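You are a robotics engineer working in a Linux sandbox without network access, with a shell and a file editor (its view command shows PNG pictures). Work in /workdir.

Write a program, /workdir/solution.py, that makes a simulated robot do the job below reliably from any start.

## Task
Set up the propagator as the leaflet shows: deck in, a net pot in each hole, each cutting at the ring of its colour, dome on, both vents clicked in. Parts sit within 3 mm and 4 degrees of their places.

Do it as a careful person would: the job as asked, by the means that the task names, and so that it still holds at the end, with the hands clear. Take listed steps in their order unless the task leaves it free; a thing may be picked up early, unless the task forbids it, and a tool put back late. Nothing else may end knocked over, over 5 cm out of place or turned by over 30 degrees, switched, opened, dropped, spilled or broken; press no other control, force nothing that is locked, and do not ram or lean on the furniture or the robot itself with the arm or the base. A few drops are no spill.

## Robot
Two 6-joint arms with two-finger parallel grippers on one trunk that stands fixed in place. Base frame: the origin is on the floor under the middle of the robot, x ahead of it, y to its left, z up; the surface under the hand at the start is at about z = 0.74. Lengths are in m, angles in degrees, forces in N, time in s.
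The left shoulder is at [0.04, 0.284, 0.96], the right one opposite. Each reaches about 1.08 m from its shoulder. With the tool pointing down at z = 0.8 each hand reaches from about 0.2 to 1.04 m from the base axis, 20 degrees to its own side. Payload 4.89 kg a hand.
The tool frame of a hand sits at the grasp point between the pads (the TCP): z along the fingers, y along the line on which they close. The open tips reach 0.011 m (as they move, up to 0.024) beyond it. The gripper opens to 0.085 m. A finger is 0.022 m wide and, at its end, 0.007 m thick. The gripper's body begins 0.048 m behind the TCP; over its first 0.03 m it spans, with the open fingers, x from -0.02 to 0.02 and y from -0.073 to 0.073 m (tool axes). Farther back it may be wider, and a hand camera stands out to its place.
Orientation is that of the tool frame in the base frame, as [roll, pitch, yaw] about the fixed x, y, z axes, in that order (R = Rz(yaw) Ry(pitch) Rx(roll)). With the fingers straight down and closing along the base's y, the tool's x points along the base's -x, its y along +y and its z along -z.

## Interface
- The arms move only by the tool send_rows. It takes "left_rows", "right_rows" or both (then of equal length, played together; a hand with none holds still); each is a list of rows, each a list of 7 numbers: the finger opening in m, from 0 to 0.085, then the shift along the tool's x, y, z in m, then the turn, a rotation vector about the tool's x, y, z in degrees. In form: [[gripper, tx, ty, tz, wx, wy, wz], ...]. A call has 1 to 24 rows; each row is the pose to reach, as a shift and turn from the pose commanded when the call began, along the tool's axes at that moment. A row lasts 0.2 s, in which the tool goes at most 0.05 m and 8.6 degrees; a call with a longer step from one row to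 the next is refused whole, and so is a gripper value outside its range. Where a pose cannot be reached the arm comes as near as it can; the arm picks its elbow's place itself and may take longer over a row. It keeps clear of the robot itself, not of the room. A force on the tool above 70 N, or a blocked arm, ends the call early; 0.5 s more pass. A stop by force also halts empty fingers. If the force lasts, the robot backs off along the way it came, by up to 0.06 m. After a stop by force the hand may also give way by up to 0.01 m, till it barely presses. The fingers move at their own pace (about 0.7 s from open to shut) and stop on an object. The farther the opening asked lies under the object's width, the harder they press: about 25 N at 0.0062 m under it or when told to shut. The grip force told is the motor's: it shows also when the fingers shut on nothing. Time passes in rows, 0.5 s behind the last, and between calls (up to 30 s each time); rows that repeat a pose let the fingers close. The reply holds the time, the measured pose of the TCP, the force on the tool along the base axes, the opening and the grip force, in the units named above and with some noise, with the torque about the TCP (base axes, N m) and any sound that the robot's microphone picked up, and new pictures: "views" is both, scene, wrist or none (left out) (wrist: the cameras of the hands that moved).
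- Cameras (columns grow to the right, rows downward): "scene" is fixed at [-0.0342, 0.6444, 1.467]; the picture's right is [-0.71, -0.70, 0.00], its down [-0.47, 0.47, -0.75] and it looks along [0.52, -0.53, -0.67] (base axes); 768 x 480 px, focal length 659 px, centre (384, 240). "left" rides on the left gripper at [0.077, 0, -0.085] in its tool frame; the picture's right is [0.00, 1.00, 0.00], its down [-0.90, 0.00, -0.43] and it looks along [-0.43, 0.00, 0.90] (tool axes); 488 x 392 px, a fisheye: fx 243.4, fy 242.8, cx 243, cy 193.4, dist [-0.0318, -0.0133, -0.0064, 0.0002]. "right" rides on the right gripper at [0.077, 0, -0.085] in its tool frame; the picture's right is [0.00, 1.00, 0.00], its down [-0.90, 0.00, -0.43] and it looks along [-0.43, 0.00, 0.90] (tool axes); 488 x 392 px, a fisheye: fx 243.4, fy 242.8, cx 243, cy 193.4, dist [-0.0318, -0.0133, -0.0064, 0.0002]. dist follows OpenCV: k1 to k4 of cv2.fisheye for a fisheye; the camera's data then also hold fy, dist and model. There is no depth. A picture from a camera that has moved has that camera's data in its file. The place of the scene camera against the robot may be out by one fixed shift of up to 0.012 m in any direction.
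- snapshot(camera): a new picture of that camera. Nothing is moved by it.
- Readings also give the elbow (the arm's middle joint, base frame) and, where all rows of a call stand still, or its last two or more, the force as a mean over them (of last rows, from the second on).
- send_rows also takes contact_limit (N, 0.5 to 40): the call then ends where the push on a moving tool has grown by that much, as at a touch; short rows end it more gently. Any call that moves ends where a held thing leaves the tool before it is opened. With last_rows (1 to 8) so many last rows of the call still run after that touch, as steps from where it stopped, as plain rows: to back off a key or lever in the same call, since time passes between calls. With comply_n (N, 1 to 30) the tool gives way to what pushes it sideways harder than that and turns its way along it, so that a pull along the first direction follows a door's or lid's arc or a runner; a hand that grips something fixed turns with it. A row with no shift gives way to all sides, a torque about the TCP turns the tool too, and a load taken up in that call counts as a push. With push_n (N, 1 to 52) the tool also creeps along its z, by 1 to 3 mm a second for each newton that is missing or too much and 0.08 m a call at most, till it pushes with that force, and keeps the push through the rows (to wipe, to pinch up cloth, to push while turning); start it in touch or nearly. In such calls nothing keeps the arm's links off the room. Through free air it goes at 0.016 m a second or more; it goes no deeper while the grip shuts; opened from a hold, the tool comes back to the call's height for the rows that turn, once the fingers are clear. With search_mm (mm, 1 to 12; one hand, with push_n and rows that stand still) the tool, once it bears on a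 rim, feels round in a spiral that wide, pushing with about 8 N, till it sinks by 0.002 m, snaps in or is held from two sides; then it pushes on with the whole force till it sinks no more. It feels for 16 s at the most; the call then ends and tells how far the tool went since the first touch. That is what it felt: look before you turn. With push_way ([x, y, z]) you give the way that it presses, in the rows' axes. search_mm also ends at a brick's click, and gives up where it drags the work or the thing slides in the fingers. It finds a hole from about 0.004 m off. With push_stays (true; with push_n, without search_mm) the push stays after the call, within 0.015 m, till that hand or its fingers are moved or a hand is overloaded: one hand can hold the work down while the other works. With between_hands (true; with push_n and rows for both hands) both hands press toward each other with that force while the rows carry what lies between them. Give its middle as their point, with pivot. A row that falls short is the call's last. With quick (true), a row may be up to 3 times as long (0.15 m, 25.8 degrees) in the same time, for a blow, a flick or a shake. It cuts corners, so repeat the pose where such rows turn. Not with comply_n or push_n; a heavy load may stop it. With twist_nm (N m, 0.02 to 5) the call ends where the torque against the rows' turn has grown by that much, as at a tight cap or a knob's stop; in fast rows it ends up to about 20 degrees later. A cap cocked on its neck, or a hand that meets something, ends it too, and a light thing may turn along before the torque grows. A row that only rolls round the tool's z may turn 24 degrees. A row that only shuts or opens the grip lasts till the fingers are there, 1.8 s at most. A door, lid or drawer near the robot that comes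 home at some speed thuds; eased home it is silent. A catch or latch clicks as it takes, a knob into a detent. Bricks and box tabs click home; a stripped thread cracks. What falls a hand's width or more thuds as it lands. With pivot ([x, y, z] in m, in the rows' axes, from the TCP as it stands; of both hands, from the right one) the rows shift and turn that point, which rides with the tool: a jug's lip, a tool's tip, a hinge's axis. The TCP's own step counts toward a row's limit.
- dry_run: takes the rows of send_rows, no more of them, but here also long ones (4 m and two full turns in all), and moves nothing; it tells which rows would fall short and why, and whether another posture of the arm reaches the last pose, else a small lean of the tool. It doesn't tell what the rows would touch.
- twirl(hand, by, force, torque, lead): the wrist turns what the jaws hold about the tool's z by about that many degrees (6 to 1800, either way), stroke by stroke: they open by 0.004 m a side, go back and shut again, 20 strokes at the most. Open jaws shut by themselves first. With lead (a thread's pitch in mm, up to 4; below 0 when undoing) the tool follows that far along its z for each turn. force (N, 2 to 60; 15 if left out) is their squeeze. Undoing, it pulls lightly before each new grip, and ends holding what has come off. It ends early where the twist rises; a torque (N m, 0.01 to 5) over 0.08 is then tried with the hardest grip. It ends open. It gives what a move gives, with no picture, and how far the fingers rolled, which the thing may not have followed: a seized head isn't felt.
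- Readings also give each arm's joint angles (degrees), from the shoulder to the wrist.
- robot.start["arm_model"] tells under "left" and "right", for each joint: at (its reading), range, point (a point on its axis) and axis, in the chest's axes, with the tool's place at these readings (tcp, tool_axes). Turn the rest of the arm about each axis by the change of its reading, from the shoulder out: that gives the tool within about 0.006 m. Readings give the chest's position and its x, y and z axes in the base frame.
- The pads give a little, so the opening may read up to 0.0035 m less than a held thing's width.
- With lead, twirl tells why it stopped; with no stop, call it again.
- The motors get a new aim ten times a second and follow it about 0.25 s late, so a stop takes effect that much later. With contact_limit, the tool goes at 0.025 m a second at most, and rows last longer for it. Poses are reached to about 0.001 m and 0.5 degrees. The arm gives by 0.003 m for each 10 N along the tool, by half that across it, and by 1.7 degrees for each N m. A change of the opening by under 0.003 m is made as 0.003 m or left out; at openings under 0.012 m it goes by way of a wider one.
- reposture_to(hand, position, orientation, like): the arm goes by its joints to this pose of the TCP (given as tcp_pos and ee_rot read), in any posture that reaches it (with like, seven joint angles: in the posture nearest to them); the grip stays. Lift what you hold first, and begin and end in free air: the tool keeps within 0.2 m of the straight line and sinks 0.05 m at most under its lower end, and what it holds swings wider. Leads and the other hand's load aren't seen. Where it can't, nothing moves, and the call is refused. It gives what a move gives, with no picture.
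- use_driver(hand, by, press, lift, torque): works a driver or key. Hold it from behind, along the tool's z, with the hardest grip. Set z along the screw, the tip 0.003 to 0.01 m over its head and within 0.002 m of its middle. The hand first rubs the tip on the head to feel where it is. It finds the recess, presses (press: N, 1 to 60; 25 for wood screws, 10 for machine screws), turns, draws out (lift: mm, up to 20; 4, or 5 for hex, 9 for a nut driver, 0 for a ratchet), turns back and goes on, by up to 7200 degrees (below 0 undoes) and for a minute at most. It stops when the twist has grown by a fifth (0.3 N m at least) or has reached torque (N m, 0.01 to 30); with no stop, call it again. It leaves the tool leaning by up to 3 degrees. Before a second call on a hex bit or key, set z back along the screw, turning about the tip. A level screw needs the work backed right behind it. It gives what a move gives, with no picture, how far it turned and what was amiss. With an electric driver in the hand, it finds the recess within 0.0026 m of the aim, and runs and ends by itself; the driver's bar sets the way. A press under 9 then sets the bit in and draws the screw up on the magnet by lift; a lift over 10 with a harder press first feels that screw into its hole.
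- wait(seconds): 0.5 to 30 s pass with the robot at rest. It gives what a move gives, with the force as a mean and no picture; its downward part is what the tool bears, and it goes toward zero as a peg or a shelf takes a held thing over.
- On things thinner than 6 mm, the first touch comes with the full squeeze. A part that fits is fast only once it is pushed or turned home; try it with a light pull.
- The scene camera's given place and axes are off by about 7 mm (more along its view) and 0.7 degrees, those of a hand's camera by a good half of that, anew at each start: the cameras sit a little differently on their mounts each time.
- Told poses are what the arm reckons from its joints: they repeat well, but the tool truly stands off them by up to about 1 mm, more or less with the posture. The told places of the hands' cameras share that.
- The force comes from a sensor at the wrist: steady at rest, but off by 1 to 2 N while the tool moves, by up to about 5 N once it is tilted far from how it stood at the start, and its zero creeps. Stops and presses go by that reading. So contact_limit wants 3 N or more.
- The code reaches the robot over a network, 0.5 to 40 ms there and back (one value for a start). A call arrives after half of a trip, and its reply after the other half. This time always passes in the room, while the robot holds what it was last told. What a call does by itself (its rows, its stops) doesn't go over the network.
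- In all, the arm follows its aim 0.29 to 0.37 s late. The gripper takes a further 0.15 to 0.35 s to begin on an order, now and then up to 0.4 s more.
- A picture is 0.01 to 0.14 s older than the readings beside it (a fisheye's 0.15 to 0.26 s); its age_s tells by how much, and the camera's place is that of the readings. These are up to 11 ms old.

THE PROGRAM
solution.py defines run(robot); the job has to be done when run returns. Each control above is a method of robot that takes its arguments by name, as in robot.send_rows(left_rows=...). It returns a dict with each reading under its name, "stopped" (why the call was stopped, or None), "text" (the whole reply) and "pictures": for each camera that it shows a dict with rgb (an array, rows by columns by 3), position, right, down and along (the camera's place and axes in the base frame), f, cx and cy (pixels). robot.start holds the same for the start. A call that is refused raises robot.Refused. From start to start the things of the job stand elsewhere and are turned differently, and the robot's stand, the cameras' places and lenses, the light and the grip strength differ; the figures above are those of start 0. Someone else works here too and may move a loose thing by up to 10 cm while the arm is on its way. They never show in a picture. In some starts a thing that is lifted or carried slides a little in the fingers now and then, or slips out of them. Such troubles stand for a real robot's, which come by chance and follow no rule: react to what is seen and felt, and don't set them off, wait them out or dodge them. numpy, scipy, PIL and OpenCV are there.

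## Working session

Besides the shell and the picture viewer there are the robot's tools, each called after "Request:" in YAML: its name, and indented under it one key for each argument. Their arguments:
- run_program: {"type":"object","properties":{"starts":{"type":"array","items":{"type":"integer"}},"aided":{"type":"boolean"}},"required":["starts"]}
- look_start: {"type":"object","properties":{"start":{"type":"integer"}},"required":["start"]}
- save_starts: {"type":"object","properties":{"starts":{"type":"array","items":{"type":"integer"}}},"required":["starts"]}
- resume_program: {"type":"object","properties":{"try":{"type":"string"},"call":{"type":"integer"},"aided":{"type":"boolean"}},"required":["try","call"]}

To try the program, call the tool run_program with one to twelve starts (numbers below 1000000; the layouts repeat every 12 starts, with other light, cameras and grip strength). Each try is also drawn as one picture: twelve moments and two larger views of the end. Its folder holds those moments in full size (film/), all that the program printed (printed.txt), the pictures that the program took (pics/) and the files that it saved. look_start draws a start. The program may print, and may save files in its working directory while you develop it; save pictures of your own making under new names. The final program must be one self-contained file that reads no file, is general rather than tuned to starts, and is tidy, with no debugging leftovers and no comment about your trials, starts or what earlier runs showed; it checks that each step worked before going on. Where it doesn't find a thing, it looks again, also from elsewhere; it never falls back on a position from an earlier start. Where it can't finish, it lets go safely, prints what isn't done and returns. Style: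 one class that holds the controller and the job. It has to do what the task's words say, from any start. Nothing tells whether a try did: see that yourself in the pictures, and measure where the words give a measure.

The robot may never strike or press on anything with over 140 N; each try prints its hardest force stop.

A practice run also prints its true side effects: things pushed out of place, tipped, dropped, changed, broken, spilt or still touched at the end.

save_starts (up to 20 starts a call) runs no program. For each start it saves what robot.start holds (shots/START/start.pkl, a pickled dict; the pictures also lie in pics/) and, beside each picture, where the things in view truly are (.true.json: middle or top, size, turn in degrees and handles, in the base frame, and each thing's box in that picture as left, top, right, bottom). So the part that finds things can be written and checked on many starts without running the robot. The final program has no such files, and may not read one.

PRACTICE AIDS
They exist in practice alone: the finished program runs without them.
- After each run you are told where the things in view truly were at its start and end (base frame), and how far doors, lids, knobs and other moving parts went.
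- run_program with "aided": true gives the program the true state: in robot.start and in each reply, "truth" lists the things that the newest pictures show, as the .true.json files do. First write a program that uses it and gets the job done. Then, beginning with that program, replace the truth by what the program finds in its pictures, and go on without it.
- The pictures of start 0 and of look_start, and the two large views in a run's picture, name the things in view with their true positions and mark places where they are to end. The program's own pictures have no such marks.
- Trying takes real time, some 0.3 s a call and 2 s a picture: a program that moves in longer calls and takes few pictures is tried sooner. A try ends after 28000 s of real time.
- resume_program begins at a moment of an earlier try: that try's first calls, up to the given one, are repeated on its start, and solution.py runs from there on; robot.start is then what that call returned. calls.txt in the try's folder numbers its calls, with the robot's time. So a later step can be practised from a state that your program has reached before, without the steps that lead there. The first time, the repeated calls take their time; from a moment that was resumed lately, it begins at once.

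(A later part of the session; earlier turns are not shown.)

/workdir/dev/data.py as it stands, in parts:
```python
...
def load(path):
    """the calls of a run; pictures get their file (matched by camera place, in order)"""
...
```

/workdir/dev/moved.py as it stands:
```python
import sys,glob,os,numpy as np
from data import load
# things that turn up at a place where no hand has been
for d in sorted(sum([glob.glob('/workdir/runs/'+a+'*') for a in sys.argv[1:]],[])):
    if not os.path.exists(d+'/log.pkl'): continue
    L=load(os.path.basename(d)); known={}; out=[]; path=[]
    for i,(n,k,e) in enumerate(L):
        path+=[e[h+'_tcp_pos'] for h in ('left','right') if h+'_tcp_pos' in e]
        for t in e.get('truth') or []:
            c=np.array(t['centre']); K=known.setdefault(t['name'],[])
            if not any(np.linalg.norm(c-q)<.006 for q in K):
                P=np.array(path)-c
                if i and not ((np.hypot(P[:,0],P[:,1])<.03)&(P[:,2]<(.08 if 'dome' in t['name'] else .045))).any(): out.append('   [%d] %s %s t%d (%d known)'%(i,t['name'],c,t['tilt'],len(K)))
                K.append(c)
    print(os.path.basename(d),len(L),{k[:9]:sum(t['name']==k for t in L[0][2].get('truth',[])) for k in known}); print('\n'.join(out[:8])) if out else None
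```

Request:
run_program:
  starts: [37,39,42,31,32,33,34,35,28]
  aided: true

```text
start 37: the program ran to its end; ended at 1643 s after 876 calls; force stops 0; side effects: none; picture: runs/015_start37/film.png
truly, at the start (base frame, m): green propagator base middle [0.54, 0.09, 0.777], turned -90.0 degrees; grey cell deck middle [0.545, -0.175, 0.762], turned -90.0 degrees; black net pot middle [0.48, 0.495, 0.768], turned 106.0 degrees; lime cutting middle [0.33, -0.096, 0.801], turned -97.0 degrees; black net pot middle [0.359, 0.435, 0.768], turned 29.0 degrees; lime cutting middle [0.38, -0.389, 0.756], turned 170.0 degrees; black net pot middle [0.323, 0.326, 0.768], turned -81.0 degrees; marbled cutting middle [0.385, 0.025, 0.801], turned 0.0 degrees; black net pot middle [0.385, 0.286, 0.768], turned -90.0 degrees; marbled cutting middle [0.332, -0.168, 0.801], turned 42.0 degrees; black net pot middle [0.395, 0.224, 0.768], turned 2.0 degrees; purple cutting middle [0.385, -0.039, 0.801], turned 0.0 degrees; black net pot middle [0.326, 0.172, 0.768], turned 179.0 degrees; purple cutting middle [0.385, -0.231, 0.801], turned 0.0 degrees; clear propagator dome middle [0.565, 0.318, 0.809], turned -147.0 degrees; orange air vent middle [0.428, 0.138, 0.758], turned 125.0 degrees
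truly, at the end (base frame, m): green propagator base middle [0.54, 0.09, 0.777], turned -90.0 degrees; grey cell deck middle [0.54, 0.09, 0.804], turned -90.0 degrees; black net pot middle [0.507, 0.03, 0.779], turned 81.0 degrees; lime cutting middle [0.573, 0.15, 0.816], turned 146.0 degrees; black net pot middle [0.573, 0.029, 0.779], turned -78.0 degrees; lime cutting middle [0.509, 0.153, 0.818], turned 81.0 degrees; black net pot middle [0.507, 0.089, 0.779], turned -140.0 degrees; marbled cutting middle [0.574, 0.089, 0.816], turned 22.0 degrees; black net pot middle [0.573, 0.09, 0.779], turned -94.0 degrees; marbled cutting middle [0.507, 0.089, 0.816], turned 30.0 degrees; black net pot middle [0.573, 0.15, 0.779], turned -23.0 degrees; purple cutting middle [0.574, 0.028, 0.816], turned -46.0 degrees; black net pot middle [0.506, 0.148, 0.781], turned 47.0 degrees; purple cutting middle [0.507, 0.03, 0.816], turned 40.0 degrees; clear propagator dome middle [0.622, 0.222, 0.849], turned -141.0 degrees; orange air vent middle [0.428, 0.138, 0.758], turned 125.0 degrees
the dome: stopped in row 7 (left hand): the held thing left the tool; the commanded pose is now the measured one
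the dome: the dome is not to be seen
the dome: the dome is not to be seen
the dome: the dome is not to be seen
the dome: the dome is not to be seen
the dome: the dome is not to be seen
the dome: the dome is not to be seen
the dome: the dome is not to be seen
the dome: the dome is not to be seen
the dome: the dome is not to be seen
Not done: the dome, vent 1, vent 2, the last look

start 39: the program ran to its end; ended at 827 s after 462 calls; force stops 0; side effects: none; picture: runs/015_start39/film.png
truly, at the start (base frame, m): green propagator base middle [0.54, -0.01, 0.777], turned -90.0 degrees; grey cell deck middle [0.545, -0.275, 0.762], turned -90.0 degrees; black net pot middle [0.471, 0.384, 0.768], turned -151.0 degrees; lime cutting middle [0.442, -0.228, 0.801], turned 83.0 degrees; black net pot middle [0.342, 0.264, 0.768], turned -12.0 degrees; lime cutting middle [0.385, -0.395, 0.801], turned 0.0 degrees; black net pot middle [0.429, 0.232, 0.768], turned 71.0 degrees; marbled cutting middle [0.349, -0.064, 0.801], turned -64.0 degrees; black net pot middle [0.281, 0.167, 0.756], turned -80.0 degrees; marbled cutting middle [0.385, -0.267, 0.801], turned 0.0 degrees; black net pot middle [0.394, 0.146, 0.768], turned -61.0 degrees; purple cutting middle [0.419, -0.139, 0.801], turned -165.0 degrees; black net pot middle [0.385, 0.06, 0.768], turned -90.0 degrees; purple cutting middle [0.333, -0.336, 0.801], turned 174.0 degrees; clear propagator dome middle [0.575, 0.223, 0.809], turned -117.0 degrees; orange air vent middle [0.41, -0.008, 0.758], turned -90.0 degrees
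truly, at the end (base frame, m): green propagator base middle [0.54, -0.01, 0.777], turned -90.0 degrees; grey cell deck middle [0.539, -0.009, 0.804], turned -90.0 degrees; black net pot middle [0.573, -0.069, 0.779], turned 108.0 degrees; lime cutting middle [0.573, 0.051, 0.816], turned 37.0 degrees; black net pot middle [0.507, -0.009, 0.779], turned -72.0 degrees; lime cutting middle [0.506, 0.051, 0.816], turned 14.0 degrees; black net pot middle [0.573, -0.009, 0.779], turned 50.0 degrees; marbled cutting middle [0.573, -0.009, 0.816], turned -36.0 degrees; black net pot middle [0.507, -0.069, 0.779], turned 37.0 degrees; marbled cutting middle [0.507, -0.009, 0.816], turned -24.0 degrees; black net pot middle [0.507, 0.051, 0.779], turned -161.0 degrees; purple cutting middle [0.574, -0.069, 0.816], turned 123.0 degrees; black net pot middle [0.572, 0.051, 0.779], turned -105.0 degrees; purple cutting middle [0.506, -0.069, 0.816], turned -150.0 degrees; clear propagator dome middle [0.54, -0.009, 0.856], turned -90.0 degrees; orange air vent middle [0.54, -0.067, 0.897], turned 170.0 degrees
The propagator is set up.

start 42: the program ran to its end; ended at 1158 s after 649 calls; force stops 0; side effects: none; picture: runs/015_start42/film.png
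truly, at the start (base frame, m): green propagator base middle [0.558, 0.01, 0.777], turned -84.0 degrees; grey cell deck middle [0.545, -0.275, 0.762], turned -90.0 degrees; black net pot middle [0.356, 0.397, 0.768], turned -81.0 degrees; lime cutting middle [0.385, -0.203, 0.801], turned 0.0 degrees; black net pot middle [0.385, 0.312, 0.768], turned -90.0 degrees; lime cutting middle [0.393, -0.487, 0.756], turned -164.0 degrees; black net pot middle [0.328, 0.249, 0.768], turned 102.0 degrees; marbled cutting middle [0.326, -0.071, 0.801], turned 135.0 degrees; black net pot middle [0.385, 0.186, 0.768], turned -90.0 degrees; marbled cutting middle [0.337, -0.306, 0.801], turned -148.0 degrees; black net pot middle [0.426, 0.118, 0.768], turned 123.0 degrees; purple cutting middle [0.43, -0.145, 0.801], turned -4.0 degrees; black net pot middle [0.281, 0.1, 0.756], turned -109.0 degrees; purple cutting middle [0.417, -0.339, 0.801], turned -122.0 degrees; clear propagator dome middle [0.57, 0.256, 0.809], turned 13.0 degrees; orange air vent middle [0.417, 0.015, 0.758], turned -68.0 degrees
truly, at the end (base frame, m): green propagator base middle [0.558, 0.01, 0.777], turned -84.0 degrees; grey cell deck middle [0.558, 0.01, 0.804], turned -85.0 degrees; black net pot middle [0.597, -0.047, 0.779], turned 174.0 degrees; lime cutting middle [0.586, 0.072, 0.816], turned -7.0 degrees; black net pot middle [0.526, 0.007, 0.779], turned -146.0 degrees; lime cutting middle [0.519, 0.066, 0.816], turned 175.0 degrees; black net pot middle [0.59, 0.014, 0.779], turned 39.0 degrees; marbled cutting middle [0.589, 0.014, 0.816], turned -151.0 degrees; black net pot middle [0.52, 0.066, 0.779], turned 175.0 degrees; marbled cutting middle [0.525, 0.007, 0.816], turned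 -146.0 degrees; black net pot middle [0.585, 0.072, 0.779], turned 121.0 degrees; purple cutting middle [0.597, -0.047, 0.816], turned -29.0 degrees; black net pot middle [0.532, -0.053, 0.779], turned 71.0 degrees; purple cutting middle [0.531, -0.053, 0.816], turned -140.0 degrees; clear propagator dome middle [0.558, 0.009, 0.856], turned -84.0 degrees; orange air vent middle [0.552, 0.067, 0.897], turned -58.0 degrees
the pot for purple ring 2: the hand is stopped above the pot
the pot for purple ring 2: the hand is stopped above the pot
the cutting for lime ring 2: there is no room to set the cutting down
vent 2: the vent does not click
backing off: a pose is out of reach
The propagator is set up.

start 31: the program ran to its end; ended at 787 s after 433 calls; force stops 0; side effects: none; picture: runs/015_start31/film.png
truly, at the start (base frame, m): green propagator base middle [0.671, -0.033, 0.777], turned 89.0 degrees; grey cell deck middle [0.648, -0.292, 0.762], turned -114.0 degrees; black net pot middle [0.423, 0.419, 0.768], turned 149.0 degrees; lime cutting middle [0.431, -0.188, 0.801], turned 141.0 degrees; black net pot middle [0.464, 0.327, 0.768], turned -89.0 degrees; lime cutting middle [0.503, -0.483, 0.757], turned 175.0 degrees; black net pot middle [0.417, 0.231, 0.768], turned -70.0 degrees; marbled cutting middle [0.468, -0.06, 0.801], turned 1.0 degrees; black net pot middle [0.483, 0.158, 0.768], turned 36.0 degrees; marbled cutting middle [0.47, -0.252, 0.801], turned 1.0 degrees; black net pot middle [0.413, 0.135, 0.768], turned -177.0 degrees; purple cutting middle [0.469, -0.124, 0.801], turned 1.0 degrees; black net pot middle [0.467, 0.075, 0.768], turned -89.0 degrees; purple cutting middle [0.429, -0.311, 0.801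], turned -124.0 degrees; clear propagator dome middle [0.659, 0.301, 0.809], turned -180.0 degrees; orange air vent middle [0.493, 0.007, 0.758], turned -89.0 degrees
truly, at the end (base frame, m): green propagator base middle [0.671, -0.033, 0.777], turned 89.0 degrees; grey cell deck middle [0.671, -0.034, 0.804], turned -91.0 degrees; black net pot middle [0.637, -0.093, 0.779], turned 128.0 degrees; lime cutting middle [0.705, 0.027, 0.816], turned 168.0 degrees; black net pot middle [0.703, -0.094, 0.779], turned 173.0 degrees; lime cutting middle [0.64, 0.028, 0.816], turned 130.0 degrees; black net pot middle [0.638, -0.033, 0.779], turned -131.0 degrees; marbled cutting middle [0.705, -0.034, 0.816], turned -8.0 degrees; black net pot middle [0.64, 0.028, 0.779], turned -69.0 degrees; marbled cutting middle [0.639, -0.033, 0.816], turned 21.0 degrees; black net pot middle [0.704, -0.033, 0.779], turned 108.0 degrees; purple cutting middle [0.703, -0.094, 0.816], turned -40.0 degrees; black net pot middle [0.705, 0.026, 0.779], turned -104.0 degrees; purple cutting middle [0.637, -0.093, 0.816], turned -132.0 degrees; clear propagator dome middle [0.672, -0.032, 0.856], turned -91.0 degrees; orange air vent middle [0.67, -0.09, 0.897], turned 171.0 degrees
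the pot for lime ring 2: the pot is not where it was
The propagator is set up.

start 32: the program ran to its end; ended at 689 s after 380 calls; force stops 0; side effects: none; picture: runs/015_start32/film.png
truly, at the start (base frame, m): green propagator base middle [0.691, -0.082, 0.777], turned -90.0 degrees; grey cell deck middle [0.697, -0.347, 0.762], turned -90.0 degrees; black net pot middle [0.482, 0.305, 0.768], turned 90.0 degrees; lime cutting middle [0.581, -0.289, 0.801], turned -14.0 degrees; black net pot middle [0.505, 0.222, 0.768], turned 95.0 degrees; lime cutting middle [0.479, -0.489, 0.801], turned -22.0 degrees; black net pot middle [0.497, 0.164, 0.768], turned 2.0 degrees; marbled cutting middle [0.536, -0.148, 0.801], turned 0.0 degrees; black net pot middle [0.471, 0.072, 0.768], turned -127.0 degrees; marbled cutting middle [0.536, -0.34, 0.801], turned 0.0 degrees; black net pot middle [0.535, 0.05, 0.768], turned -90.0 degrees; purple cutting middle [0.536, -0.212, 0.801], turned 0.0 degrees; black net pot middle [0.535, -0.013, 0.768], turned -90.0 degrees; purple cutting middle [0.537, -0.404, 0.801], turned 0.0 degrees; clear propagator dome middle [0.72, 0.204, 0.809], turned -36.0 degrees; orange air vent middle [0.538, -0.085, 0.758], turned 48.0 degrees
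truly, at the end (base frame, m): green propagator base middle [0.691, -0.082, 0.777], turned -90.0 degrees; grey cell deck middle [0.69, -0.083, 0.804], turned -90.0 degrees; black net pot middle [0.658, -0.143, 0.779], turned 74.0 degrees; lime cutting middle [0.723, -0.024, 0.816], turned 24.0 degrees; black net pot middle [0.724, -0.143, 0.779], turned -2.0 degrees; lime cutting middle [0.657, -0.024, 0.816], turned 19.0 degrees; black net pot middle [0.658, -0.082, 0.779], turned -59.0 degrees; marbled cutting middle [0.725, -0.083, 0.816], turned -65.0 degrees; black net pot middle [0.724, -0.083, 0.779], turned 175.0 degrees; marbled cutting middle [0.658, -0.082, 0.816], turned -62.0 degrees; black net pot middle [0.657, -0.023, 0.779], turned -146.0 degrees; purple cutting middle [0.724, -0.142, 0.816], turned -61.0 degrees; black net pot middle [0.723, -0.024, 0.779], turned -106.0 degrees; purple cutting middle [0.658, -0.144, 0.816], turned 33.0 degrees; clear propagator dome middle [0.69, -0.082, 0.856], turned -90.0 degrees; orange air vent middle [0.69, -0.14, 0.897], turned -72.0 degrees
The propagator is set up.

start 33: the program ran to its end; ended at 837 s after 445 calls; force stops 0; side effects: none; picture: runs/015_start33/film.png
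truly, at the start (base frame, m): green propagator base middle [0.561, 0.007, 0.777], turned -86.0 degrees; grey cell deck middle [0.54, -0.227, 0.762], turned -90.0 degrees; black net pot middle [0.429, 0.508, 0.758], turned -5.0 degrees; lime cutting middle [0.331, -0.162, 0.801], turned -108.0 degrees; black net pot middle [0.377, 0.359, 0.768], turned -90.0 degrees; lime cutting middle [0.335, -0.365, 0.801], turned -27.0 degrees; black net pot middle [0.33, 0.294, 0.768], turned -176.0 degrees; marbled cutting middle [0.337, -0.022, 0.801], turned 90.0 degrees; black net pot middle [0.377, 0.233, 0.768], turned -90.0 degrees; marbled cutting middle [0.414, -0.203, 0.801], turned -160.0 degrees; black net pot middle [0.378, 0.17, 0.768], turned -90.0 degrees; purple cutting middle [0.324, -0.1, 0.801], turned -174.0 degrees; black net pot middle [0.378, 0.107, 0.768], turned -90.0 degrees; purple cutting middle [0.35, -0.264, 0.801], turned -85.0 degrees; clear propagator dome middle [0.525, 0.277, 0.809], turned 167.0 degrees; orange air vent middle [0.426, 0.04, 0.758], turned -22.0 degrees
truly, at the end (base frame, m): green propagator base middle [0.561, 0.007, 0.777], turned -86.0 degrees; grey cell deck middle [0.56, 0.007, 0.804], turned -86.0 degrees; black net pot middle [0.531, -0.055, 0.779], turned -47.0 degrees; lime cutting middle [0.589, 0.07, 0.816], turned 159.0 degrees; black net pot middle [0.597, -0.05, 0.779], turned -157.0 degrees; lime cutting middle [0.523, 0.065, 0.816], turned -1.0 degrees; black net pot middle [0.528, 0.005, 0.779], turned 124.0 degrees; marbled cutting middle [0.593, 0.01, 0.816], turned -156.0 degrees; black net pot middle [0.593, 0.01, 0.779], turned -133.0 degrees; marbled cutting middle [0.527, 0.005, 0.816], turned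 146.0 degrees; black net pot middle [0.523, 0.065, 0.779], turned -176.0 degrees; purple cutting middle [0.597, -0.05, 0.816], turned 132.0 degrees; black net pot middle [0.59, 0.069, 0.779], turned -95.0 degrees; purple cutting middle [0.532, -0.054, 0.816], turned 28.0 degrees; clear propagator dome middle [0.562, 0.008, 0.856], turned 94.0 degrees; orange air vent middle [0.566, -0.049, 0.897], turned -70.0 degrees
the deck: the deck is not where it was
The propagator is set up.

start 34: the program ran to its end; ended at 1071 s after 582 calls; force stops 0; side effects: none; picture: runs/015_start34/film.png
truly, at the start (base frame, m): green propagator base middle [0.7, 0.002, 0.777], turned -91.0 degrees; grey cell deck middle [0.663, -0.271, 0.762], turned -100.0 degrees; black net pot middle [0.501, 0.415, 0.768], turned -78.0 degrees; lime cutting middle [0.479, -0.192, 0.801], turned -103.0 degrees; black net pot middle [0.447, 0.33, 0.758], turned 87.0 degrees; lime cutting middle [0.48, -0.401, 0.801], turned 110.0 degrees; black net pot middle [0.579, 0.229, 0.768], turned 0.0 degrees; marbled cutting middle [0.48, -0.106, 0.801], turned -170.0 degrees; black net pot middle [0.489, 0.186, 0.768], turned -96.0 degrees; marbled cutting middle [0.54, -0.252, 0.801], turned -1.0 degrees; black net pot middle [0.556, 0.162, 0.768], turned -163.0 degrees; purple cutting middle [0.543, -0.124, 0.801], turned -1.0 degrees; black net pot middle [0.433, 0.102, 0.756], turned 89.0 degrees; purple cutting middle [0.539, -0.316, 0.801], turned -1.0 degrees; clear propagator dome middle [0.738, 0.239, 0.809], turned 57.0 degrees; orange air vent middle [0.556, 0.064, 0.758], turned -71.0 degrees
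truly, at the end (base frame, m): green propagator base middle [0.701, 0.002, 0.777], turned -91.0 degrees; grey cell deck middle [0.701, 0.002, 0.804], turned -91.0 degrees; black net pot middle [0.669, 0.003, 0.779], turned -142.0 degrees; lime cutting middle [0.735, 0.062, 0.816], turned 149.0 degrees; black net pot middle [0.667, -0.057, 0.779], turned 104.0 degrees; lime cutting middle [0.668, 0.063, 0.816], turned 136.0 degrees; black net pot middle [0.669, 0.062, 0.779], turned -74.0 degrees; marbled cutting middle [0.734, 0.001, 0.816], turned -161.0 degrees; black net pot middle [0.735, 0.001, 0.779], turned -155.0 degrees; marbled cutting middle [0.669, 0.003, 0.816], turned -2.0 degrees; black net pot middle [0.736, 0.061, 0.779], turned -151.0 degrees; purple cutting middle [0.733, -0.06, 0.816], turned -48.0 degrees; black net pot middle [0.733, -0.059, 0.779], turned -15.0 degrees; purple cutting middle [0.667, -0.056, 0.816], turned 39.0 degrees; clear propagator dome middle [0.7, 0.001, 0.856], turned 89.0 degrees; orange air vent middle [0.699, -0.057, 0.897], turned 169.0 degrees
the pot for purple ring 1: there is no room to set the pot down
the pot for purple ring 1: a pose is out of reach
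vent 2: the vent does not click
backing off: a pose is out of reach
The propagator is set up.

start 35: the program ran to its end; ended at 787 s after 429 calls; force stops 0; side effects: none; picture: runs/015_start35/film.png
truly, at the start (base frame, m): green propagator base middle [0.69, 0.09, 0.777], turned -90.0 degrees; grey cell deck middle [0.695, -0.175, 0.762], turned -90.0 degrees; black net pot middle [0.61, 0.558, 0.758], turned 14.0 degrees; lime cutting middle [0.573, -0.096, 0.801], turned -49.0 degrees; black net pot middle [0.481, 0.444, 0.768], turned 12.0 degrees; lime cutting middle [0.506, -0.39, 0.757], turned -168.0 degrees; black net pot middle [0.511, 0.369, 0.768], turned 132.0 degrees; marbled cutting middle [0.535, 0.025, 0.801], turned 0.0 degrees; black net pot middle [0.495, 0.289, 0.768], turned 80.0 degrees; marbled cutting middle [0.481, -0.134, 0.801], turned -6.0 degrees; black net pot middle [0.585, 0.262, 0.768], turned -28.0 degrees; purple cutting middle [0.482, -0.057, 0.801], turned 81.0 degrees; black net pot middle [0.535, 0.16, 0.768], turned -90.0 degrees; purple cutting middle [0.535, -0.231, 0.801], turned 0.0 degrees; clear propagator dome middle [0.695, 0.355, 0.809], turned -90.0 degrees; orange air vent middle [0.56, 0.092, 0.758], turned -90.0 degrees
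truly, at the end (base frame, m): green propagator base middle [0.69, 0.09, 0.777], turned -90.0 degrees; grey cell deck middle [0.69, 0.09, 0.804], turned -90.0 degrees; black net pot middle [0.658, 0.03, 0.779], turned -68.0 degrees; lime cutting middle [0.723, 0.151, 0.816], turned 34.0 degrees; black net pot middle [0.724, 0.031, 0.779], turned -87.0 degrees; lime cutting middle [0.658, 0.151, 0.816], turned 5.0 degrees; black net pot middle [0.658, 0.091, 0.779], turned 71.0 degrees; marbled cutting middle [0.724, 0.089, 0.816], turned -29.0 degrees; black net pot middle [0.724, 0.09, 0.779], turned 21.0 degrees; marbled cutting middle [0.657, 0.091, 0.816], turned -8.0 degrees; black net pot middle [0.657, 0.151, 0.779], turned -114.0 degrees; purple cutting middle [0.725, 0.031, 0.816], turned -55.0 degrees; black net pot middle [0.724, 0.15, 0.779], turned -105.0 degrees; purple cutting middle [0.658, 0.03, 0.816], turned 32.0 degrees; clear propagator dome middle [0.69, 0.091, 0.856], turned -90.0 degrees; orange air vent middle [0.69, 0.033, 0.897], turned -150.0 degrees
The propagator is set up.

start 28: the program ran to its end; ended at 800 s after 446 calls; force stops 0; side effects: none; picture: runs/015_start28/film.png
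truly, at the start (base frame, m): green propagator base middle [0.59, -0.01, 0.777], turned -90.0 degrees; grey cell deck middle [0.595, -0.275, 0.762], turned -90.0 degrees; black net pot middle [0.418, 0.404, 0.768], turned 108.0 degrees; lime cutting middle [0.435, -0.203, 0.801], turned 0.0 degrees; black net pot middle [0.435, 0.336, 0.768], turned 67.0 degrees; lime cutting middle [0.47, -0.415, 0.801], turned -31.0 degrees; black net pot middle [0.375, 0.248, 0.768], turned -15.0 degrees; marbled cutting middle [0.38, -0.063, 0.801], turned -79.0 degrees; black net pot middle [0.442, 0.125, 0.768], turned 176.0 degrees; marbled cutting middle [0.382, -0.273, 0.801], turned 49.0 degrees; black net pot middle [0.372, 0.103, 0.768], turned -125.0 degrees; purple cutting middle [0.468, -0.123, 0.801], turned -40.0 degrees; black net pot middle [0.435, 0.06, 0.768], turned -90.0 degrees; purple cutting middle [0.473, -0.292, 0.801], turned 156.0 degrees; clear propagator dome middle [0.616, 0.26, 0.809], turned 51.0 degrees; orange air vent middle [0.46, -0.008, 0.758], turned -90.0 degrees
truly, at the end (base frame, m): green propagator base middle [0.59, -0.01, 0.777], turned -90.0 degrees; grey cell deck middle [0.591, -0.011, 0.804], turned -90.0 degrees; black net pot middle [0.557, -0.072, 0.779], turned 86.0 degrees; lime cutting middle [0.624, 0.048, 0.816], turned 20.0 degrees; black net pot middle [0.623, -0.071, 0.779], turned -4.0 degrees; lime cutting middle [0.557, 0.048, 0.816], turned -1.0 degrees; black net pot middle [0.558, -0.012, 0.779], turned -71.0 degrees; marbled cutting middle [0.624, -0.011, 0.816], turned -41.0 degrees; black net pot middle [0.557, 0.049, 0.779], turned 72.0 degrees; marbled cutting middle [0.559, -0.012, 0.816], turned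 -34.0 degrees; black net pot middle [0.623, -0.011, 0.779], turned -180.0 degrees; purple cutting middle [0.623, -0.071, 0.816], turned -55.0 degrees; black net pot middle [0.624, 0.049, 0.779], turned 6.0 degrees; purple cutting middle [0.557, -0.072, 0.816], turned -145.0 degrees; clear propagator dome middle [0.591, -0.011, 0.856], turned 90.0 degrees; orange air vent middle [0.591, -0.069, 0.897], turned 170.0 degrees
the pot for purple ring 1: the pot is not where it was
vent 2: stopped in row 3 (left hand): the held thing left the tool; the commanded pose is now the measured one
The propagator is set up.
```

```bash
cd /workdir/dev; export OMP_NUM_THREADS=1 OPENBLAS_NUM_THREADS=1; python moved.py 015 | cut -c1-110 | grep -v vent; cd ../runs; sed -n '/put_in_base dome/,$p' 015_start37/dbg.txt | grep -v 'sits\|  fit' | cut -c1-210 | head -24; grep -n 'err.* t[0-9][0-9]\|sits(.*False' 015_start37/dbg.txt | cut -c1-150 | head
```

```text
015_start28 447 {'green pro': 1, 'grey cell': 1, 'black net': 6, 'lime cutt': 2, 'marbled c': 2, 'purple cu': 
   [157] black net pot [0.45  0.275 0.768] t0 (14 known)
015_start31 434 {'green pro': 1, 'grey cell': 1, 'black net': 6, 'lime cutt': 2, 'marbled c': 2, 'purple cu': 
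   [106] black net pot [0.505 0.087 0.768] t0 (8 known)
015_start32 381 {'green pro': 1, 'grey cell': 1, 'black net': 6, 'lime cutt': 2, 'marbled c': 2, 'purple cu': 
015_start33 446 {'green pro': 1, 'grey cell': 1, 'black net': 6, 'lime cutt': 2, 'marbled c': 2, 'purple cu': 
   [42] grey cell deck [ 0.572 -0.271  0.762] t0 (1 known)
015_start34 583 {'green pro': 1, 'grey cell': 1, 'black net': 6, 'lime cutt': 2, 'marbled c': 2, 'purple cu': 
015_start35 430 {'green pro': 1, 'grey cell': 1, 'black net': 6, 'lime cutt': 2, 'marbled c': 2, 'purple cu': 
   [184] black net pot [0.61  0.556 0.848] t79 (16 known)
015_start37 877 {'green pro': 1, 'grey cell': 1, 'black net': 6, 'lime cutt': 2, 'marbled c': 2, 'purple cu': 
   [358] clear propagator dome [0.596 0.218 0.854] t34 (1 known)
   [360] clear propagator dome [0.622 0.222 0.849] t33 (2 known)
015_start39 463 {'green pro': 1, 'grey cell': 1, 'black net': 6, 'lime cutt': 2, 'marbled c': 2, 'purple cu': 
015_start42 650 {'green pro': 1, 'grey cell': 1, 'black net': 6, 'lime cutt': 2, 'marbled c': 2, 'purple cu': 
[325 593s] > right put_in_base dome
  [330] locate(dome) = <dome [566.0, 318.1, 749.5] y33.0 l0.0 s0.89 err[1.0, 0.1, 0.5] t0> 
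    [334] locate(deck) = <deck [541.5, 89.9, 791.4] y89.6 l0.0 s0.80 err[1.5, -0.1, 0.9] t0> 
  [340] review() = [view view view] [('cutting', 0), ('cutting', 1), ('cutting', 2), ('cutting', 3), ('cutting', 4), ('cutting', 5), ('pot', 0), ('pot', 1), ('pot', 2), ('pot', 3), ('pot', 4), ('pot', 5)]
  [344] locate(base) = <base [541.1, 90.4, 749.5] y89.8 l0.0 s0.90 err[1.1, 0.4, 1.0] t0> 
  [344 629s] > left pick <dome [566.0, 318.1, 749.5] y33.0 l0.0 s0.89 err[1.0, 0.1, 0.5] t0> 33 -0.001045
    [350] lower() = True [565.6, 317.9, 876.4] f[0.4, -0.6, 0.0] t[0.07, 0.06, 0.0]
  [352] pick() = None held <dome [-0.5, 0.0, 126.8] y180.0 l179.9 s0.84> w14.0 -> <dome [565.9, 317.8, 779.1] y33.1 l0.3 s0.84 err[0.8, 0.1, 0.1] t0>
      [354] STOPPED  7 (left hand): the held thing left the tool; the commanded p [0.5473 0.1196 1.0104] [ 0.4 -0.8  0.6]
[354] !! put_in_base: stopped in row 7 (left hand): the held thing left the tool; the commanded pose is now the measured one
[354 646s] > left recover 
[356 649s] > left put_in_base dome
  [368] survey(left) = None 
        <vent [428.8, 138.1, 749.5] y0.1 l0.0 s0.85 err[0.8, 0.1, 1.0] t0> 1.19
        <vent [341.7, 101.2, 749.5] y0.1 l0.0 s0.85> 1.18
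        <pot [567.6, -548.1, 765.2] y111.6 l78.9 s0.60> 0.60
        <dome [547.3, 119.6, 749.5] y33.1 l0.1 s0.84> 0.98
  [415] !! locate: the dome is not to be seen
[415] !! put_in_base: the dome is not to be seen
[415 762s] > right recover 
[417 764s] > right put_in_base dome
  [429] survey(right) = None 
        <vent [431.9, 136.5, 749.5] y-0.0 l0.0 s0.77 err[3.9, -1.5, 1.0] t0> 1.08
        <vent [344.3, 100.4, 749.5] y0.2 l0.0 s0.77> 1.07
8:        <lime [394.5, -342.1, 747.8] y174.4 l80.8 s0.79 err[-1.0, -2.1, 0.1] t85> 0.79
49:        <lime [394.5, -342.1, 747.8] y174.4 l80.8 s0.79 err[-1.0, -2.1, 0.1] t85> 0.79
179:  [206 383s] > right right <lime [394.5, -342.1, 747.8] y174.4 l80.8 s0.79 err[-1.0, -2.1, 0.1] t85>
180:    [206 383s] > right pick <lime [394.5, -342.1, 747.8] y174.4 l80.8 s0.79 err[-1.0, -2.1, 0.1] t85> 72.42 -30
183:    [215] pick() = None held <lime [-33.7, -0.3, 41.3] y51.8 l126.7 s0.91> w30.0 -> <lime [396.2, -340.3, 778.7] y171.2 l83.0 s0.91 err[0.3, -1.3,
187:    [218] check_hold() = view held <lime [-33.7, -0.3, 41.3] y51.8 l126.7 s1.00> w30.0 -> <lime [396.2, -340.2, 841.4] y171.2 l83.0 s1.00 err[0.3,
```

View /workdir/runs/015_start37/film.png

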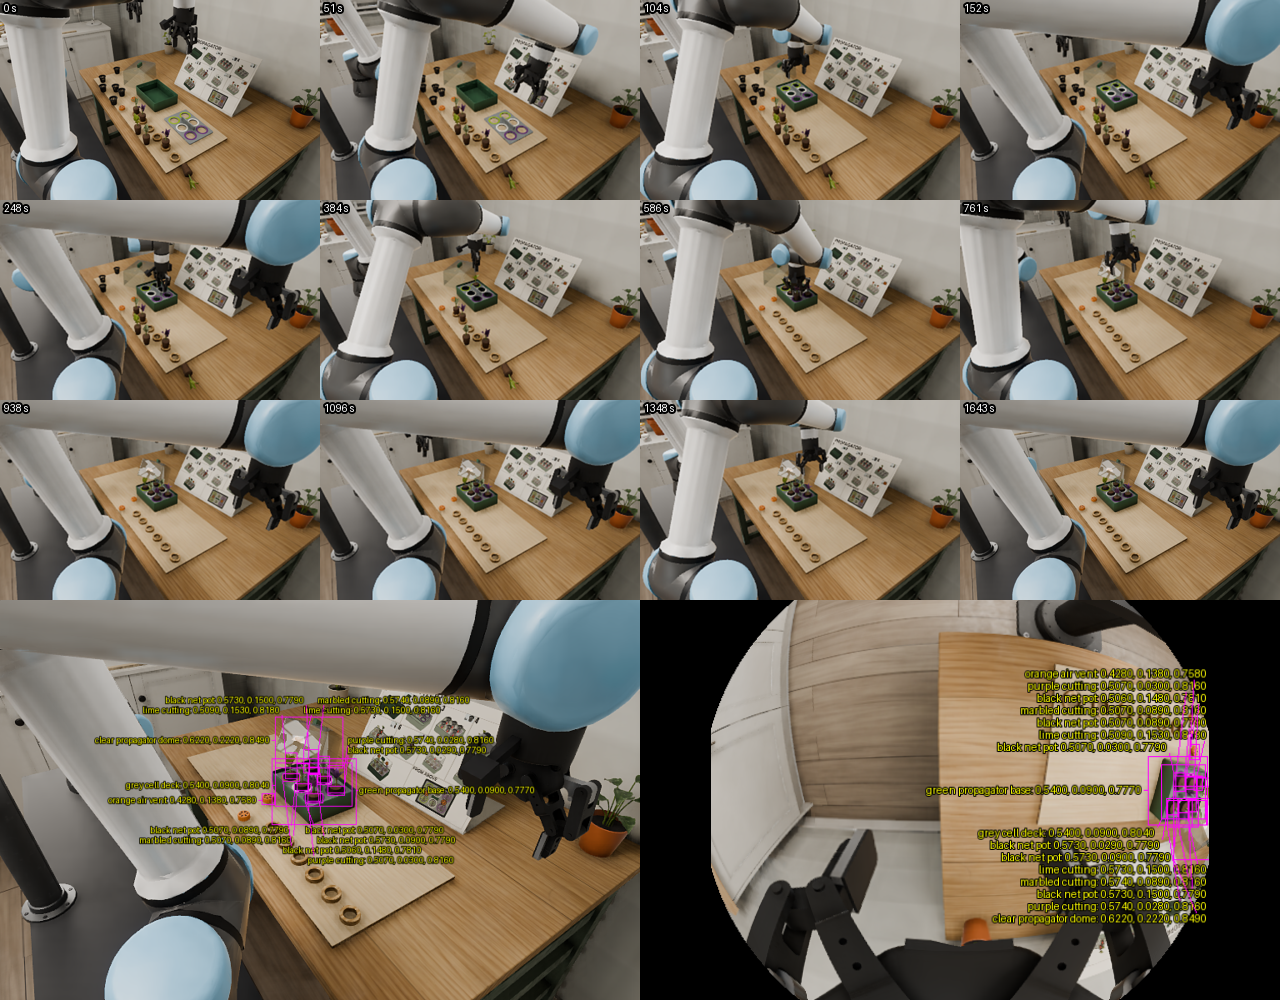

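```bash
cd /workdir/runs; show(){ grep -v '  fit\|^        <' $1/dbg.txt | grep -B$2 -A$3 "$4" | cut -c1-${5:-215}; echo; }; show 015_start42 4 1 'fill: the hand is stopped' | head -16; show 015_start42 5 3 'fill: there is no room'; show 015_start42 12 14 'fill: the vent does not'
```

```text
      [206] STOPPED  1 (left hand): the force on the tool changed by as much as w [0.4629 0.3421 0.8027] [-1.7  0.1  3.3]
      [206] lower() = False [462.9, 342.1, 802.7] f[-1.7, 0.1, 3.3] t[-0.25, -0.29, -0.07]
    [206] !! pick: the hand is stopped above the pot
  [206] !! right: the hand is stopped above the pot
[206] !! fill: the hand is stopped above the pot
[206 376s] > left recover 
--
      [241] STOPPED  7 (left hand): the force on the tool changed by as much as w [0.4638 0.3424 0.79  ] [-0.9  0.9  1.7]
      [241] lower() = False [463.8, 342.4, 790.0] f[-0.9, 0.9, 1.7] t[-0.21, -0.08, 0.01]
    [241] !! pick: the hand is stopped above the pot
  [241] !! right: the hand is stopped above the pot
[241] !! fill: the hand is stopped above the pot
[241 436s] > left recover 

    [352 624s] > right pick <lime [376.9, -439.2, 750.7] y-166.6 l87.5 s0.81 err[-0.9, -1.9, -3.0] t85> -72.96 30
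      [359] lower() = True [392.3, -488.0, 766.5] f[1.6, 0.8, -1.8] t[0.05, 0.2, 0.15]
    [361] pick() = None held <lime [36.1, -1.8, 38.4] y-53.6 l121.4 s0.63> w30.0 -> <lime [375.8, -440.4, 781.2] y-163.2 l88.3 s0.63 err[1.0, -2.5, -3.3] t84>
    [364] check_hold() = view held <lime [36.1, -1.8, 38.4] y-53.6 l121.4 s0.70> w30.0 -> <lime [375.8, -440.3, 844.1] y-163.2 l88.3 s0.70 err[0.9, -3.4, -3.4] t84>
  [364] !! right: there is no room to set the cutting down
[364] !! fill: there is no room to set the cutting down
[364 646s] > right recover 
    [367] lower() = True [392.2, -488.5, 766.5] f[1.8, 0.6, 1.2] t[0.2, 0.29, 0.17]
    [369] release() = <lime [376.0, -440.7, 751.4] y-162.8 l88.6 s0.70 err[1.1, -2.8, -3.4] t85> 

  [565] release() = <vent [551.4, 67.1, 887.2] y10.1 l0.4 s1.00 err[-0.5, 0.1, -0.3] t0> 
[565 1002s] > left fill vent 1
  [565 1002s] > left pick <vent [327.3, 31.7, 740.1] y-0.2 l0.0 s0.61> 60 0
    [571] lower() = True [329.2, 34.7, 774.3] f[0.1, 1.1, 1.3] t[-0.15, 0.06, 0.02]
  [573] pick(60) = None held <vent [-0.3, 0.0, 34.0] y-119.5 l179.8 s0.56> w32.0 -> <vent [329.0, 35.3, 770.2] y-0.1 l0.0 s0.56>
  [573] way_in(vent 1) = -60 
  [576] check_hold() = view held <vent [1.6, 0.3, 25.7] y-119.5 l179.8 s1.00> w32.0 -> <vent [561.8, -47.9, 938.9] y-120.7 l0.1 s1.00>
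  [576] follow(dome) = True 
    [579] lower() = True [564.4, -50.2, 920.4] f[0.0, 0.5, 0.9] t[-0.08, 0.04, 0.03]
      [580] STOPPED  13 (left hand): the force on the tool changed by as much as  [ 0.5647 -0.0505  0.9173] [-0.1  0.3  1.4]
      [581] STOPPED  13 (left hand): the force on the tool changed by as much as  [ 0.5644 -0.0507  0.9173] [-0.5  0.4  2.4]
  [582] !! click: the vent does not click
[582] !! fill: the vent does not click
[582 1041s] > left recover 
  [583] !! put_back: a pose is out of reach
[583] !! recover: a pose is out of reach
[583 1042s] > left recover 
      [587] STOPPED  6 (left hand): the force on the tool changed by as much as w [0.3306 0.0355 0.7742] [0.4 0.2 0.6]
    [587] lower() = False [330.6, 35.5, 774.2] f[0.4, 0.2, 0.6] t[-0.03, 0.08, 0.02]
    [591] lower() = True [378.9, 184.4, 774.2] f[0.1, 0.4, 0.8] t[-0.07, 0.05, 0.01]
    [593] release() = <vent [377.3, 184.7, 748.5] y-60.6 l0.3 s1.00> 
  [593] put_back() = <vent [377.3, 184.7, 748.5] y-60.6 l0.3 s1.00> 
[595 1070s] > left fill vent 1
  [607] survey(left) = None 
  [621] survey(right) = None 
  [622 1107s] > left pick <vent [373.9, 183.6, 749.1] y0.1 l0.0 s0.81> 60 0
    [627] lower() = True [375.6, 183.6, 782.6] f[0.0, 0.8, 0.5] t[-0.12, 0.05, 0.04]
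```

```bash
cd /workdir/runs; show(){ grep -v '  fit\|^        <' $1/dbg.txt | grep -B$2 -A$3 "$4" | cut -c1-${5:-215}; echo; }; show 015_start34 5 3 'fill: there is no room';  show 015_start34 5 2 'fill: a pose is out'; show 015_start34 10 12 'fill: the vent does not'; show 015_start28 3 6 'fill: stopped'
```

```text
    [159 285s] > left pick <pot [452.8, 103.7, 753.7] y-167.9 l82.6 s0.64 err[0.5, 0.5, 0.2] t85> 3.508 -22.5
      [166] lower() = True [410.0, 101.1, 770.9] f[0.2, 0.5, 0.1] t[-0.07, 0.07, -0.04]
    [168] pick() = None held <pot [-32.6, -0.3, 31.2] y-1.9 l117.7 s0.97> w42.5 -> <pot [452.1, 103.2, 784.2] y-165.3 l84.8 s0.97 err[-1.3, 0.3, -0.0] t85>
    [171] check_hold() = view held <pot [-32.6, -0.3, 31.2] y-1.9 l117.7 s0.95> w42.5 -> <pot [451.8, 103.2, 848.1] y-165.3 l84.8 s0.95 err[-0.6, 0.3, -0.1] t85>
  [171] !! right: there is no room to set the pot down
[171] !! fill: there is no room to set the pot down
[171 307s] > left recover 
      [174] STOPPED  9 (left hand): the force on the tool changed by as much as w [0.4105 0.1015 0.7708] [-1.1 -0.1  0.8]
    [174] lower() = True [410.5, 101.5, 770.8] f[-1.1, -0.1, 0.8] t[-0.04, -0.1, -0.02]

    [203 360s] > right pick <pot [453.1, 103.0, 754.4] y144.2 l86.9 s0.84 err[-0.4, 0.3, -0.6] t85> 2.102 -30
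      [209] lower() = True [408.6, 100.1, 769.7] f[3.5, -2.3, 2.6] t[0.25, 0.59, 0.21]
    [211] pick() = None held <pot [-31.0, 0.6, 35.7] y4.5 l124.5 s0.89> w42.5 -> <pot [453.1, 101.9, 784.5] y156.6 l85.0 s0.89 err[-1.3, -0.1, -0.8] t85>
    [214] check_hold() = view held <pot [-31.0, 0.6, 35.7] y4.5 l124.5 s0.91> w42.5 -> <pot [453.2, 102.1, 847.9] y156.6 l85.0 s0.91 err[-1.2, -0.9, -0.4] t85>
  [216] !! right: a pose is out of reach
[216] !! fill: a pose is out of reach
[216 389s] > right recover 
    [219] lower() = True [409.0, 99.8, 769.8] f[3.2, -2.2, 5.0] t[0.18, 0.55, 0.2]

[498 913s] > left fill vent 1
  [498 913s] > left pick <vent [493.2, 3.3, 740.7] y-0.1 l0.0 s0.74> 60 0
    [504] lower() = True [494.5, 7.4, 775.1] f[0.1, 0.1, 0.2] t[-0.03, 0.03, 0.02]
  [506] pick(60) = None held <vent [-0.1, 0.0, 33.9] y-119.6 l179.6 s0.94> w32.0 -> <vent [494.3, 7.9, 770.6] y-0.0 l0.1 s0.94>
  [506] way_in(vent 1) = 60 
  [509] check_hold() = view held <vent [3.8, -0.4, 27.2] y-119.6 l179.6 s0.87> w32.0 -> <vent [701.4, 55.9, 936.4] y-0.5 l0.4 s0.87>
  [509] follow(dome) = True 
    [512] lower() = True [701.8, 62.5, 920.8] f[0.4, -0.5, 0.7] t[0.09, 0.1, 0.02]
      [513] STOPPED  11 (left hand): the force on the tool changed by as much as  [0.7023 0.0625 0.9198] [-0.2 -0.6  1.6]
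  [515] !! click: the vent does not click
[515] !! fill: the vent does not click
[515 951s] > left recover 
  [516] !! put_back: a pose is out of reach
[516] !! recover: a pose is out of reach
[516 952s] > left recover 
      [520] STOPPED  6 (left hand): the force on the tool changed by as much as w [0.4961 0.0108 0.7751] [ 0.4 -0.6  0.7]
    [520] lower() = False [496.1, 10.8, 775.1] f[0.4, -0.6, 0.7] t[0.06, 0.03, 0.01]
    [524] lower() = True [548.2, 376.9, 776.3] f[0.3, -0.1, 0.3] t[0.0, 0.04, 0.03]
    [526] release() = <vent [544.5, 376.5, 749.0] y-60.5 l0.1 s0.87> 
  [526] put_back() = <vent [544.5, 376.5, 749.0] y-60.5 l0.1 s0.87> 
[528 978s] > left fill vent 1
  [540] survey(left) = None 
  [554] survey(right) = None 

  [390] pick(60) = None held <vent [-0.0, 0.1, 33.5] y-119.6 l179.6 s1.00> w31.5 -> <vent [406.4, -8.7, 780.3] y0.0 l0.1 s1.00>
  [390] way_in(vent 1) = 60 
      [391] STOPPED  3 (left hand): the held thing left the tool; the commanded p [ 0.4057 -0.0091  0.9002] [ 0.7  1.2 -0.1]
[391] !! fill: stopped in row 3 (left hand): the held thing left the tool; the commanded pose is now the measured one
[391 712s] > left recover 
[394 714s] > left fill vent 1
  [406] survey(left) = None 
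  [419] survey(right) = None 
  [419 750s] > right pick <vent [406.5, -10.3, 750.4] y0.0 l0.0 s0.83> 60 0
    [424] lower() = True [407.4, -9.2, 784.9] f[-0.1, 0.3, 1.5] t[-0.02, -0.01, 0.01]
```

```bash
cd /workdir/dev; cat > calls.py <<'E'
import sys,numpy as np
from data import load
L=load(sys.argv[1]); np.set_printoptions(precision=1,suppress=True,linewidth=200)
for i in range(int(sys.argv[2]),int(sys.argv[3])+1):
    n,k,e=L[i]; h='left' if 'left_rows' in k else 'right'; rows=k.get(h+'_rows',[[0]*7])
    print(i,h[0],len(rows),np.array(rows[-1])*[1e3,1e3,1e3,1e3,1,1,1],{a:b for a,b in k.items() if 'rows' not in a} or '','->',np.array(e[h+'_tcp_pos'])*1e3,np.array(e[h+'_ee_rot']),'f',np.array(e[h+'_wrist_force']),np.round(e[h+'_torque'],2).tolist(),'j',np.round(e[h+'_joint angles']).astype(int) if len(sys.argv)>4 else '',(e['stopped'] or '')[:22])
E
python calls.py 015_start42 200 206; python calls.py 015_start42 236 241;  python calls.py 015_start34 214 217 j; grep -v '  fit\|^        <' ../runs/015_start42/dbg.txt | sed -n '/fill pot 5/,/fill cutting/p' | grep 'pick <\|inspect\|release' | cut -c1-170
```

```text
200 l 5 [  85.    -0.1 -160.5    0.3   -0.1    0.2   -0. ]  -> [502.3 280.5 911.5] [179.9 -19.8 180. ] f [-0.3  1.1  1.9] [-0.19, -0.12, 0.06] j  
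201 l 1 [85.  0.  0.  0.  0.  0.  0.] {'views': 'wrist'} -> [502.1 280.9 911.4] [-180.   -20.3  179.9] f [0.  1.  1.7] [-0.18, -0.07, 0.06] j  
202 l 18 [  85.    33.6   61.2   20.1   -2.4  -24.9 -124.2]  -> [463.3 342.3 904.5] [-179.7   22.5  -57.5] f [-0.3 -0.5  0.4] [0.03, 0.0, 0.0] j  
203 l 3 [60.  31.4  0.1 74.9 -0.2  0.   0.1] {'contact_limit': 4} -> [463.7 342.1 822.3] [179.7  22.4 -57.7] f [-0.9  0.2  1. ] [-0.09, -0.08, 0.0] j  
204 l 1 [60.  0.  0.  0.  0.  0.  0.] {'views': 'wrist'} -> [463.7 342.1 822.3] [179.7  22.4 -57.7] f [-0.9  0.   1.2] [-0.08, -0.1, -0.01] j  
205 l 1 [60.  -0.2  0.4  0.1  0.3 -0.1 -0. ]  -> [463.7 342.2 822.4] [-179.6   22.6  -57.5] f [-0.6  0.   1.4] [-0.09, -0.05, 0.0] j  
206 l 1 [60.   8.9  0.6 21.7 -0.3  0.1  0.1] {'contact_limit': 4} -> [462.9 342.1 802.7] [179.5  22.2 -57.8] f [-1.7  0.1  3.3] [-0.25, -0.29, -0.07] j  stopped in row 1 (left
236 l 9 [  85.   -13.6 -157.8  175.9  -11.6   20.7   58.6]  -> [463.3 342.6 903.8] [179.9 -22.8 120.6] f [-1.   0.9  1.2] [-0.19, -0.1, 0.01] j  
237 l 3 [ 60.  -32.   -0.1  73.4   0.   -0.3   0.2] {'contact_limit': 4} -> [463.9 341.5 823.9] [-179.8  -22.5  120. ] f [-0.7  0.9  1.3] [-0.2, -0.06, 0.02] j  
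238 l 1 [60.  0.  0.  0.  0.  0.  0.] {'views': 'wrist'} -> [463.9 341.5 824. ] [-179.8  -22.4  120. ] f [-0.5  0.5  1.3] [-0.14, -0.03, 0.02] j  
239 l 1 [60.   0.8 -0.4  0.3 -0.1  0.1 -0.3]  -> [462.9 341.1 823.8] [-179.9  -22.4  120.5] f [-0.5  0.4  1.6] [-0.14, -0.04, 0.02] j  
240 l 1 [60.  -8.7  0.7 22.8 -0.2  0.1  0.1] {'contact_limit': 4} -> [462.8 342.4 799.8] [-179.8  -22.5  120.5] f [-1.   0.6  0.7] [-0.13, -0.08, 0.0] j  
241 l 9 [60.  -6.7  0.1 15.  -0.3  0.   0.1] {'contact_limit': 4} -> [463.8 342.4 790. ] [180.  -22.6 120.1] f [-0.9  0.9  1.7] [-0.21, -0.08, 0.01] j  stopped in row 7 (left
214 r 1 [35.  0.  0.  0.  0.  0.  0.] {'views': 'wrist'} -> [408.7  99.9 863.7] [-179.8   29.5 -177.7] f [ 3.3 -2.3  2.3] [0.25, 0.59, 0.2] j [ 52  28   0 111 159 112  46] 
215 r 2 [ 35.  -27.3  -0.2 -48.2  -0.    0.   -0. ]  -> [408.5 100.  919.1] [-179.8   29.4 -177.7] f [ 3.4 -2.8  2.4] [0.34, 0.61, 0.22] j [ 52  22   0 109 151 112  46] 
216 r 14 [  35.  -266.5 -435.6  151.7   -0.7   84.9    2.3]  -> [ 723.9 -316.5  919.9] [ 179.5  -53.6 -179.7] f [-3.4  0.3 -3.9] [-0.02, 0.14, 0.03] j [-2 74  0  5 26 92 -1] 
217 r 14 [ 35.  185.  416.4 256.3   1.  -83.1  -2.4]  -> [407.4  99.8 917.8] [-179.8   29.8 -177.6] f [ 3.6 -3.1  2.6] [0.35, 0.63, 0.27] j [ 52  22   0 109 152 112  46] 
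    [176 318s] > left pick <pot [299.8, 97.2, 753.2] y-130.9 l84.5 s0.79 err[-0.5, -1.2, -0.9] t85> -4.681 -7.5
    [194] release() = <pot [440.9, 379.7, 764.9] y-16.4 l82.1 s0.88 err[-0.3, 0.0, 0.6] t80> 
    [201] inspect() = None [<pot [441.5, 377.3, 762.2] y-83.3 l77.8 s0.92 err[0.7, -1.8, -0.7] t80>]
    [201 364s] > left pick <pot [441.5, 377.3, 762.2] y-83.3 l77.8 s0.92 err[0.7, -1.8, -0.7] t80> 122.3 -22.5
    [235 424s] > left pick <pot [443.0, 377.4, 761.7] y-123.4 l76.2 s0.83 err[1.5, -1.9, -0.7] t80> -59.64 22.5
    [270 482s] > left pick <pot [442.7, 377.4, 761.6] y-118.7 l76.6 s0.83 err[1.3, -2.0, -0.9] t80> -59.55 0
    [286] release() = <pot [355.1, 159.9, 765.0] y-70.0 l81.9 s0.80 err[1.4, 0.1, 0.7] t80> 
    [293] inspect() = None [<pot [354.2, 158.7, 762.3] y-31.6 l80.3 s0.93 err[0.4, -1.1, -1.4] t80>]
    [293 520s] > left pick <pot [354.2, 158.7, 762.3] y-31.6 l80.3 s0.93 err[0.4, -1.1, -1.4] t80> 0.7308 30
    [310] release() = <pot [377.5, 334.9, 751.2] y54.2 l0.6 s0.83 err[-0.7, 2.0, 2.7] t0> 
    [317] inspect() = None [<pot [377.7, 332.4, 749.1] y3.3 l0.0 s0.95 err[-0.3, -0.6, 0.6] t0>]
  [317 561s] > left pick <pot [377.7, 332.4, 749.1] y3.3 l0.0 s0.95 err[-0.3, -0.6, 0.6] t0> 60 0
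  [332] release() = <pot [530.9, -52.7, 768.3] y-6.7 l0.2 s0.63 err[-0.1, -0.8, 8.8] t0> 
```

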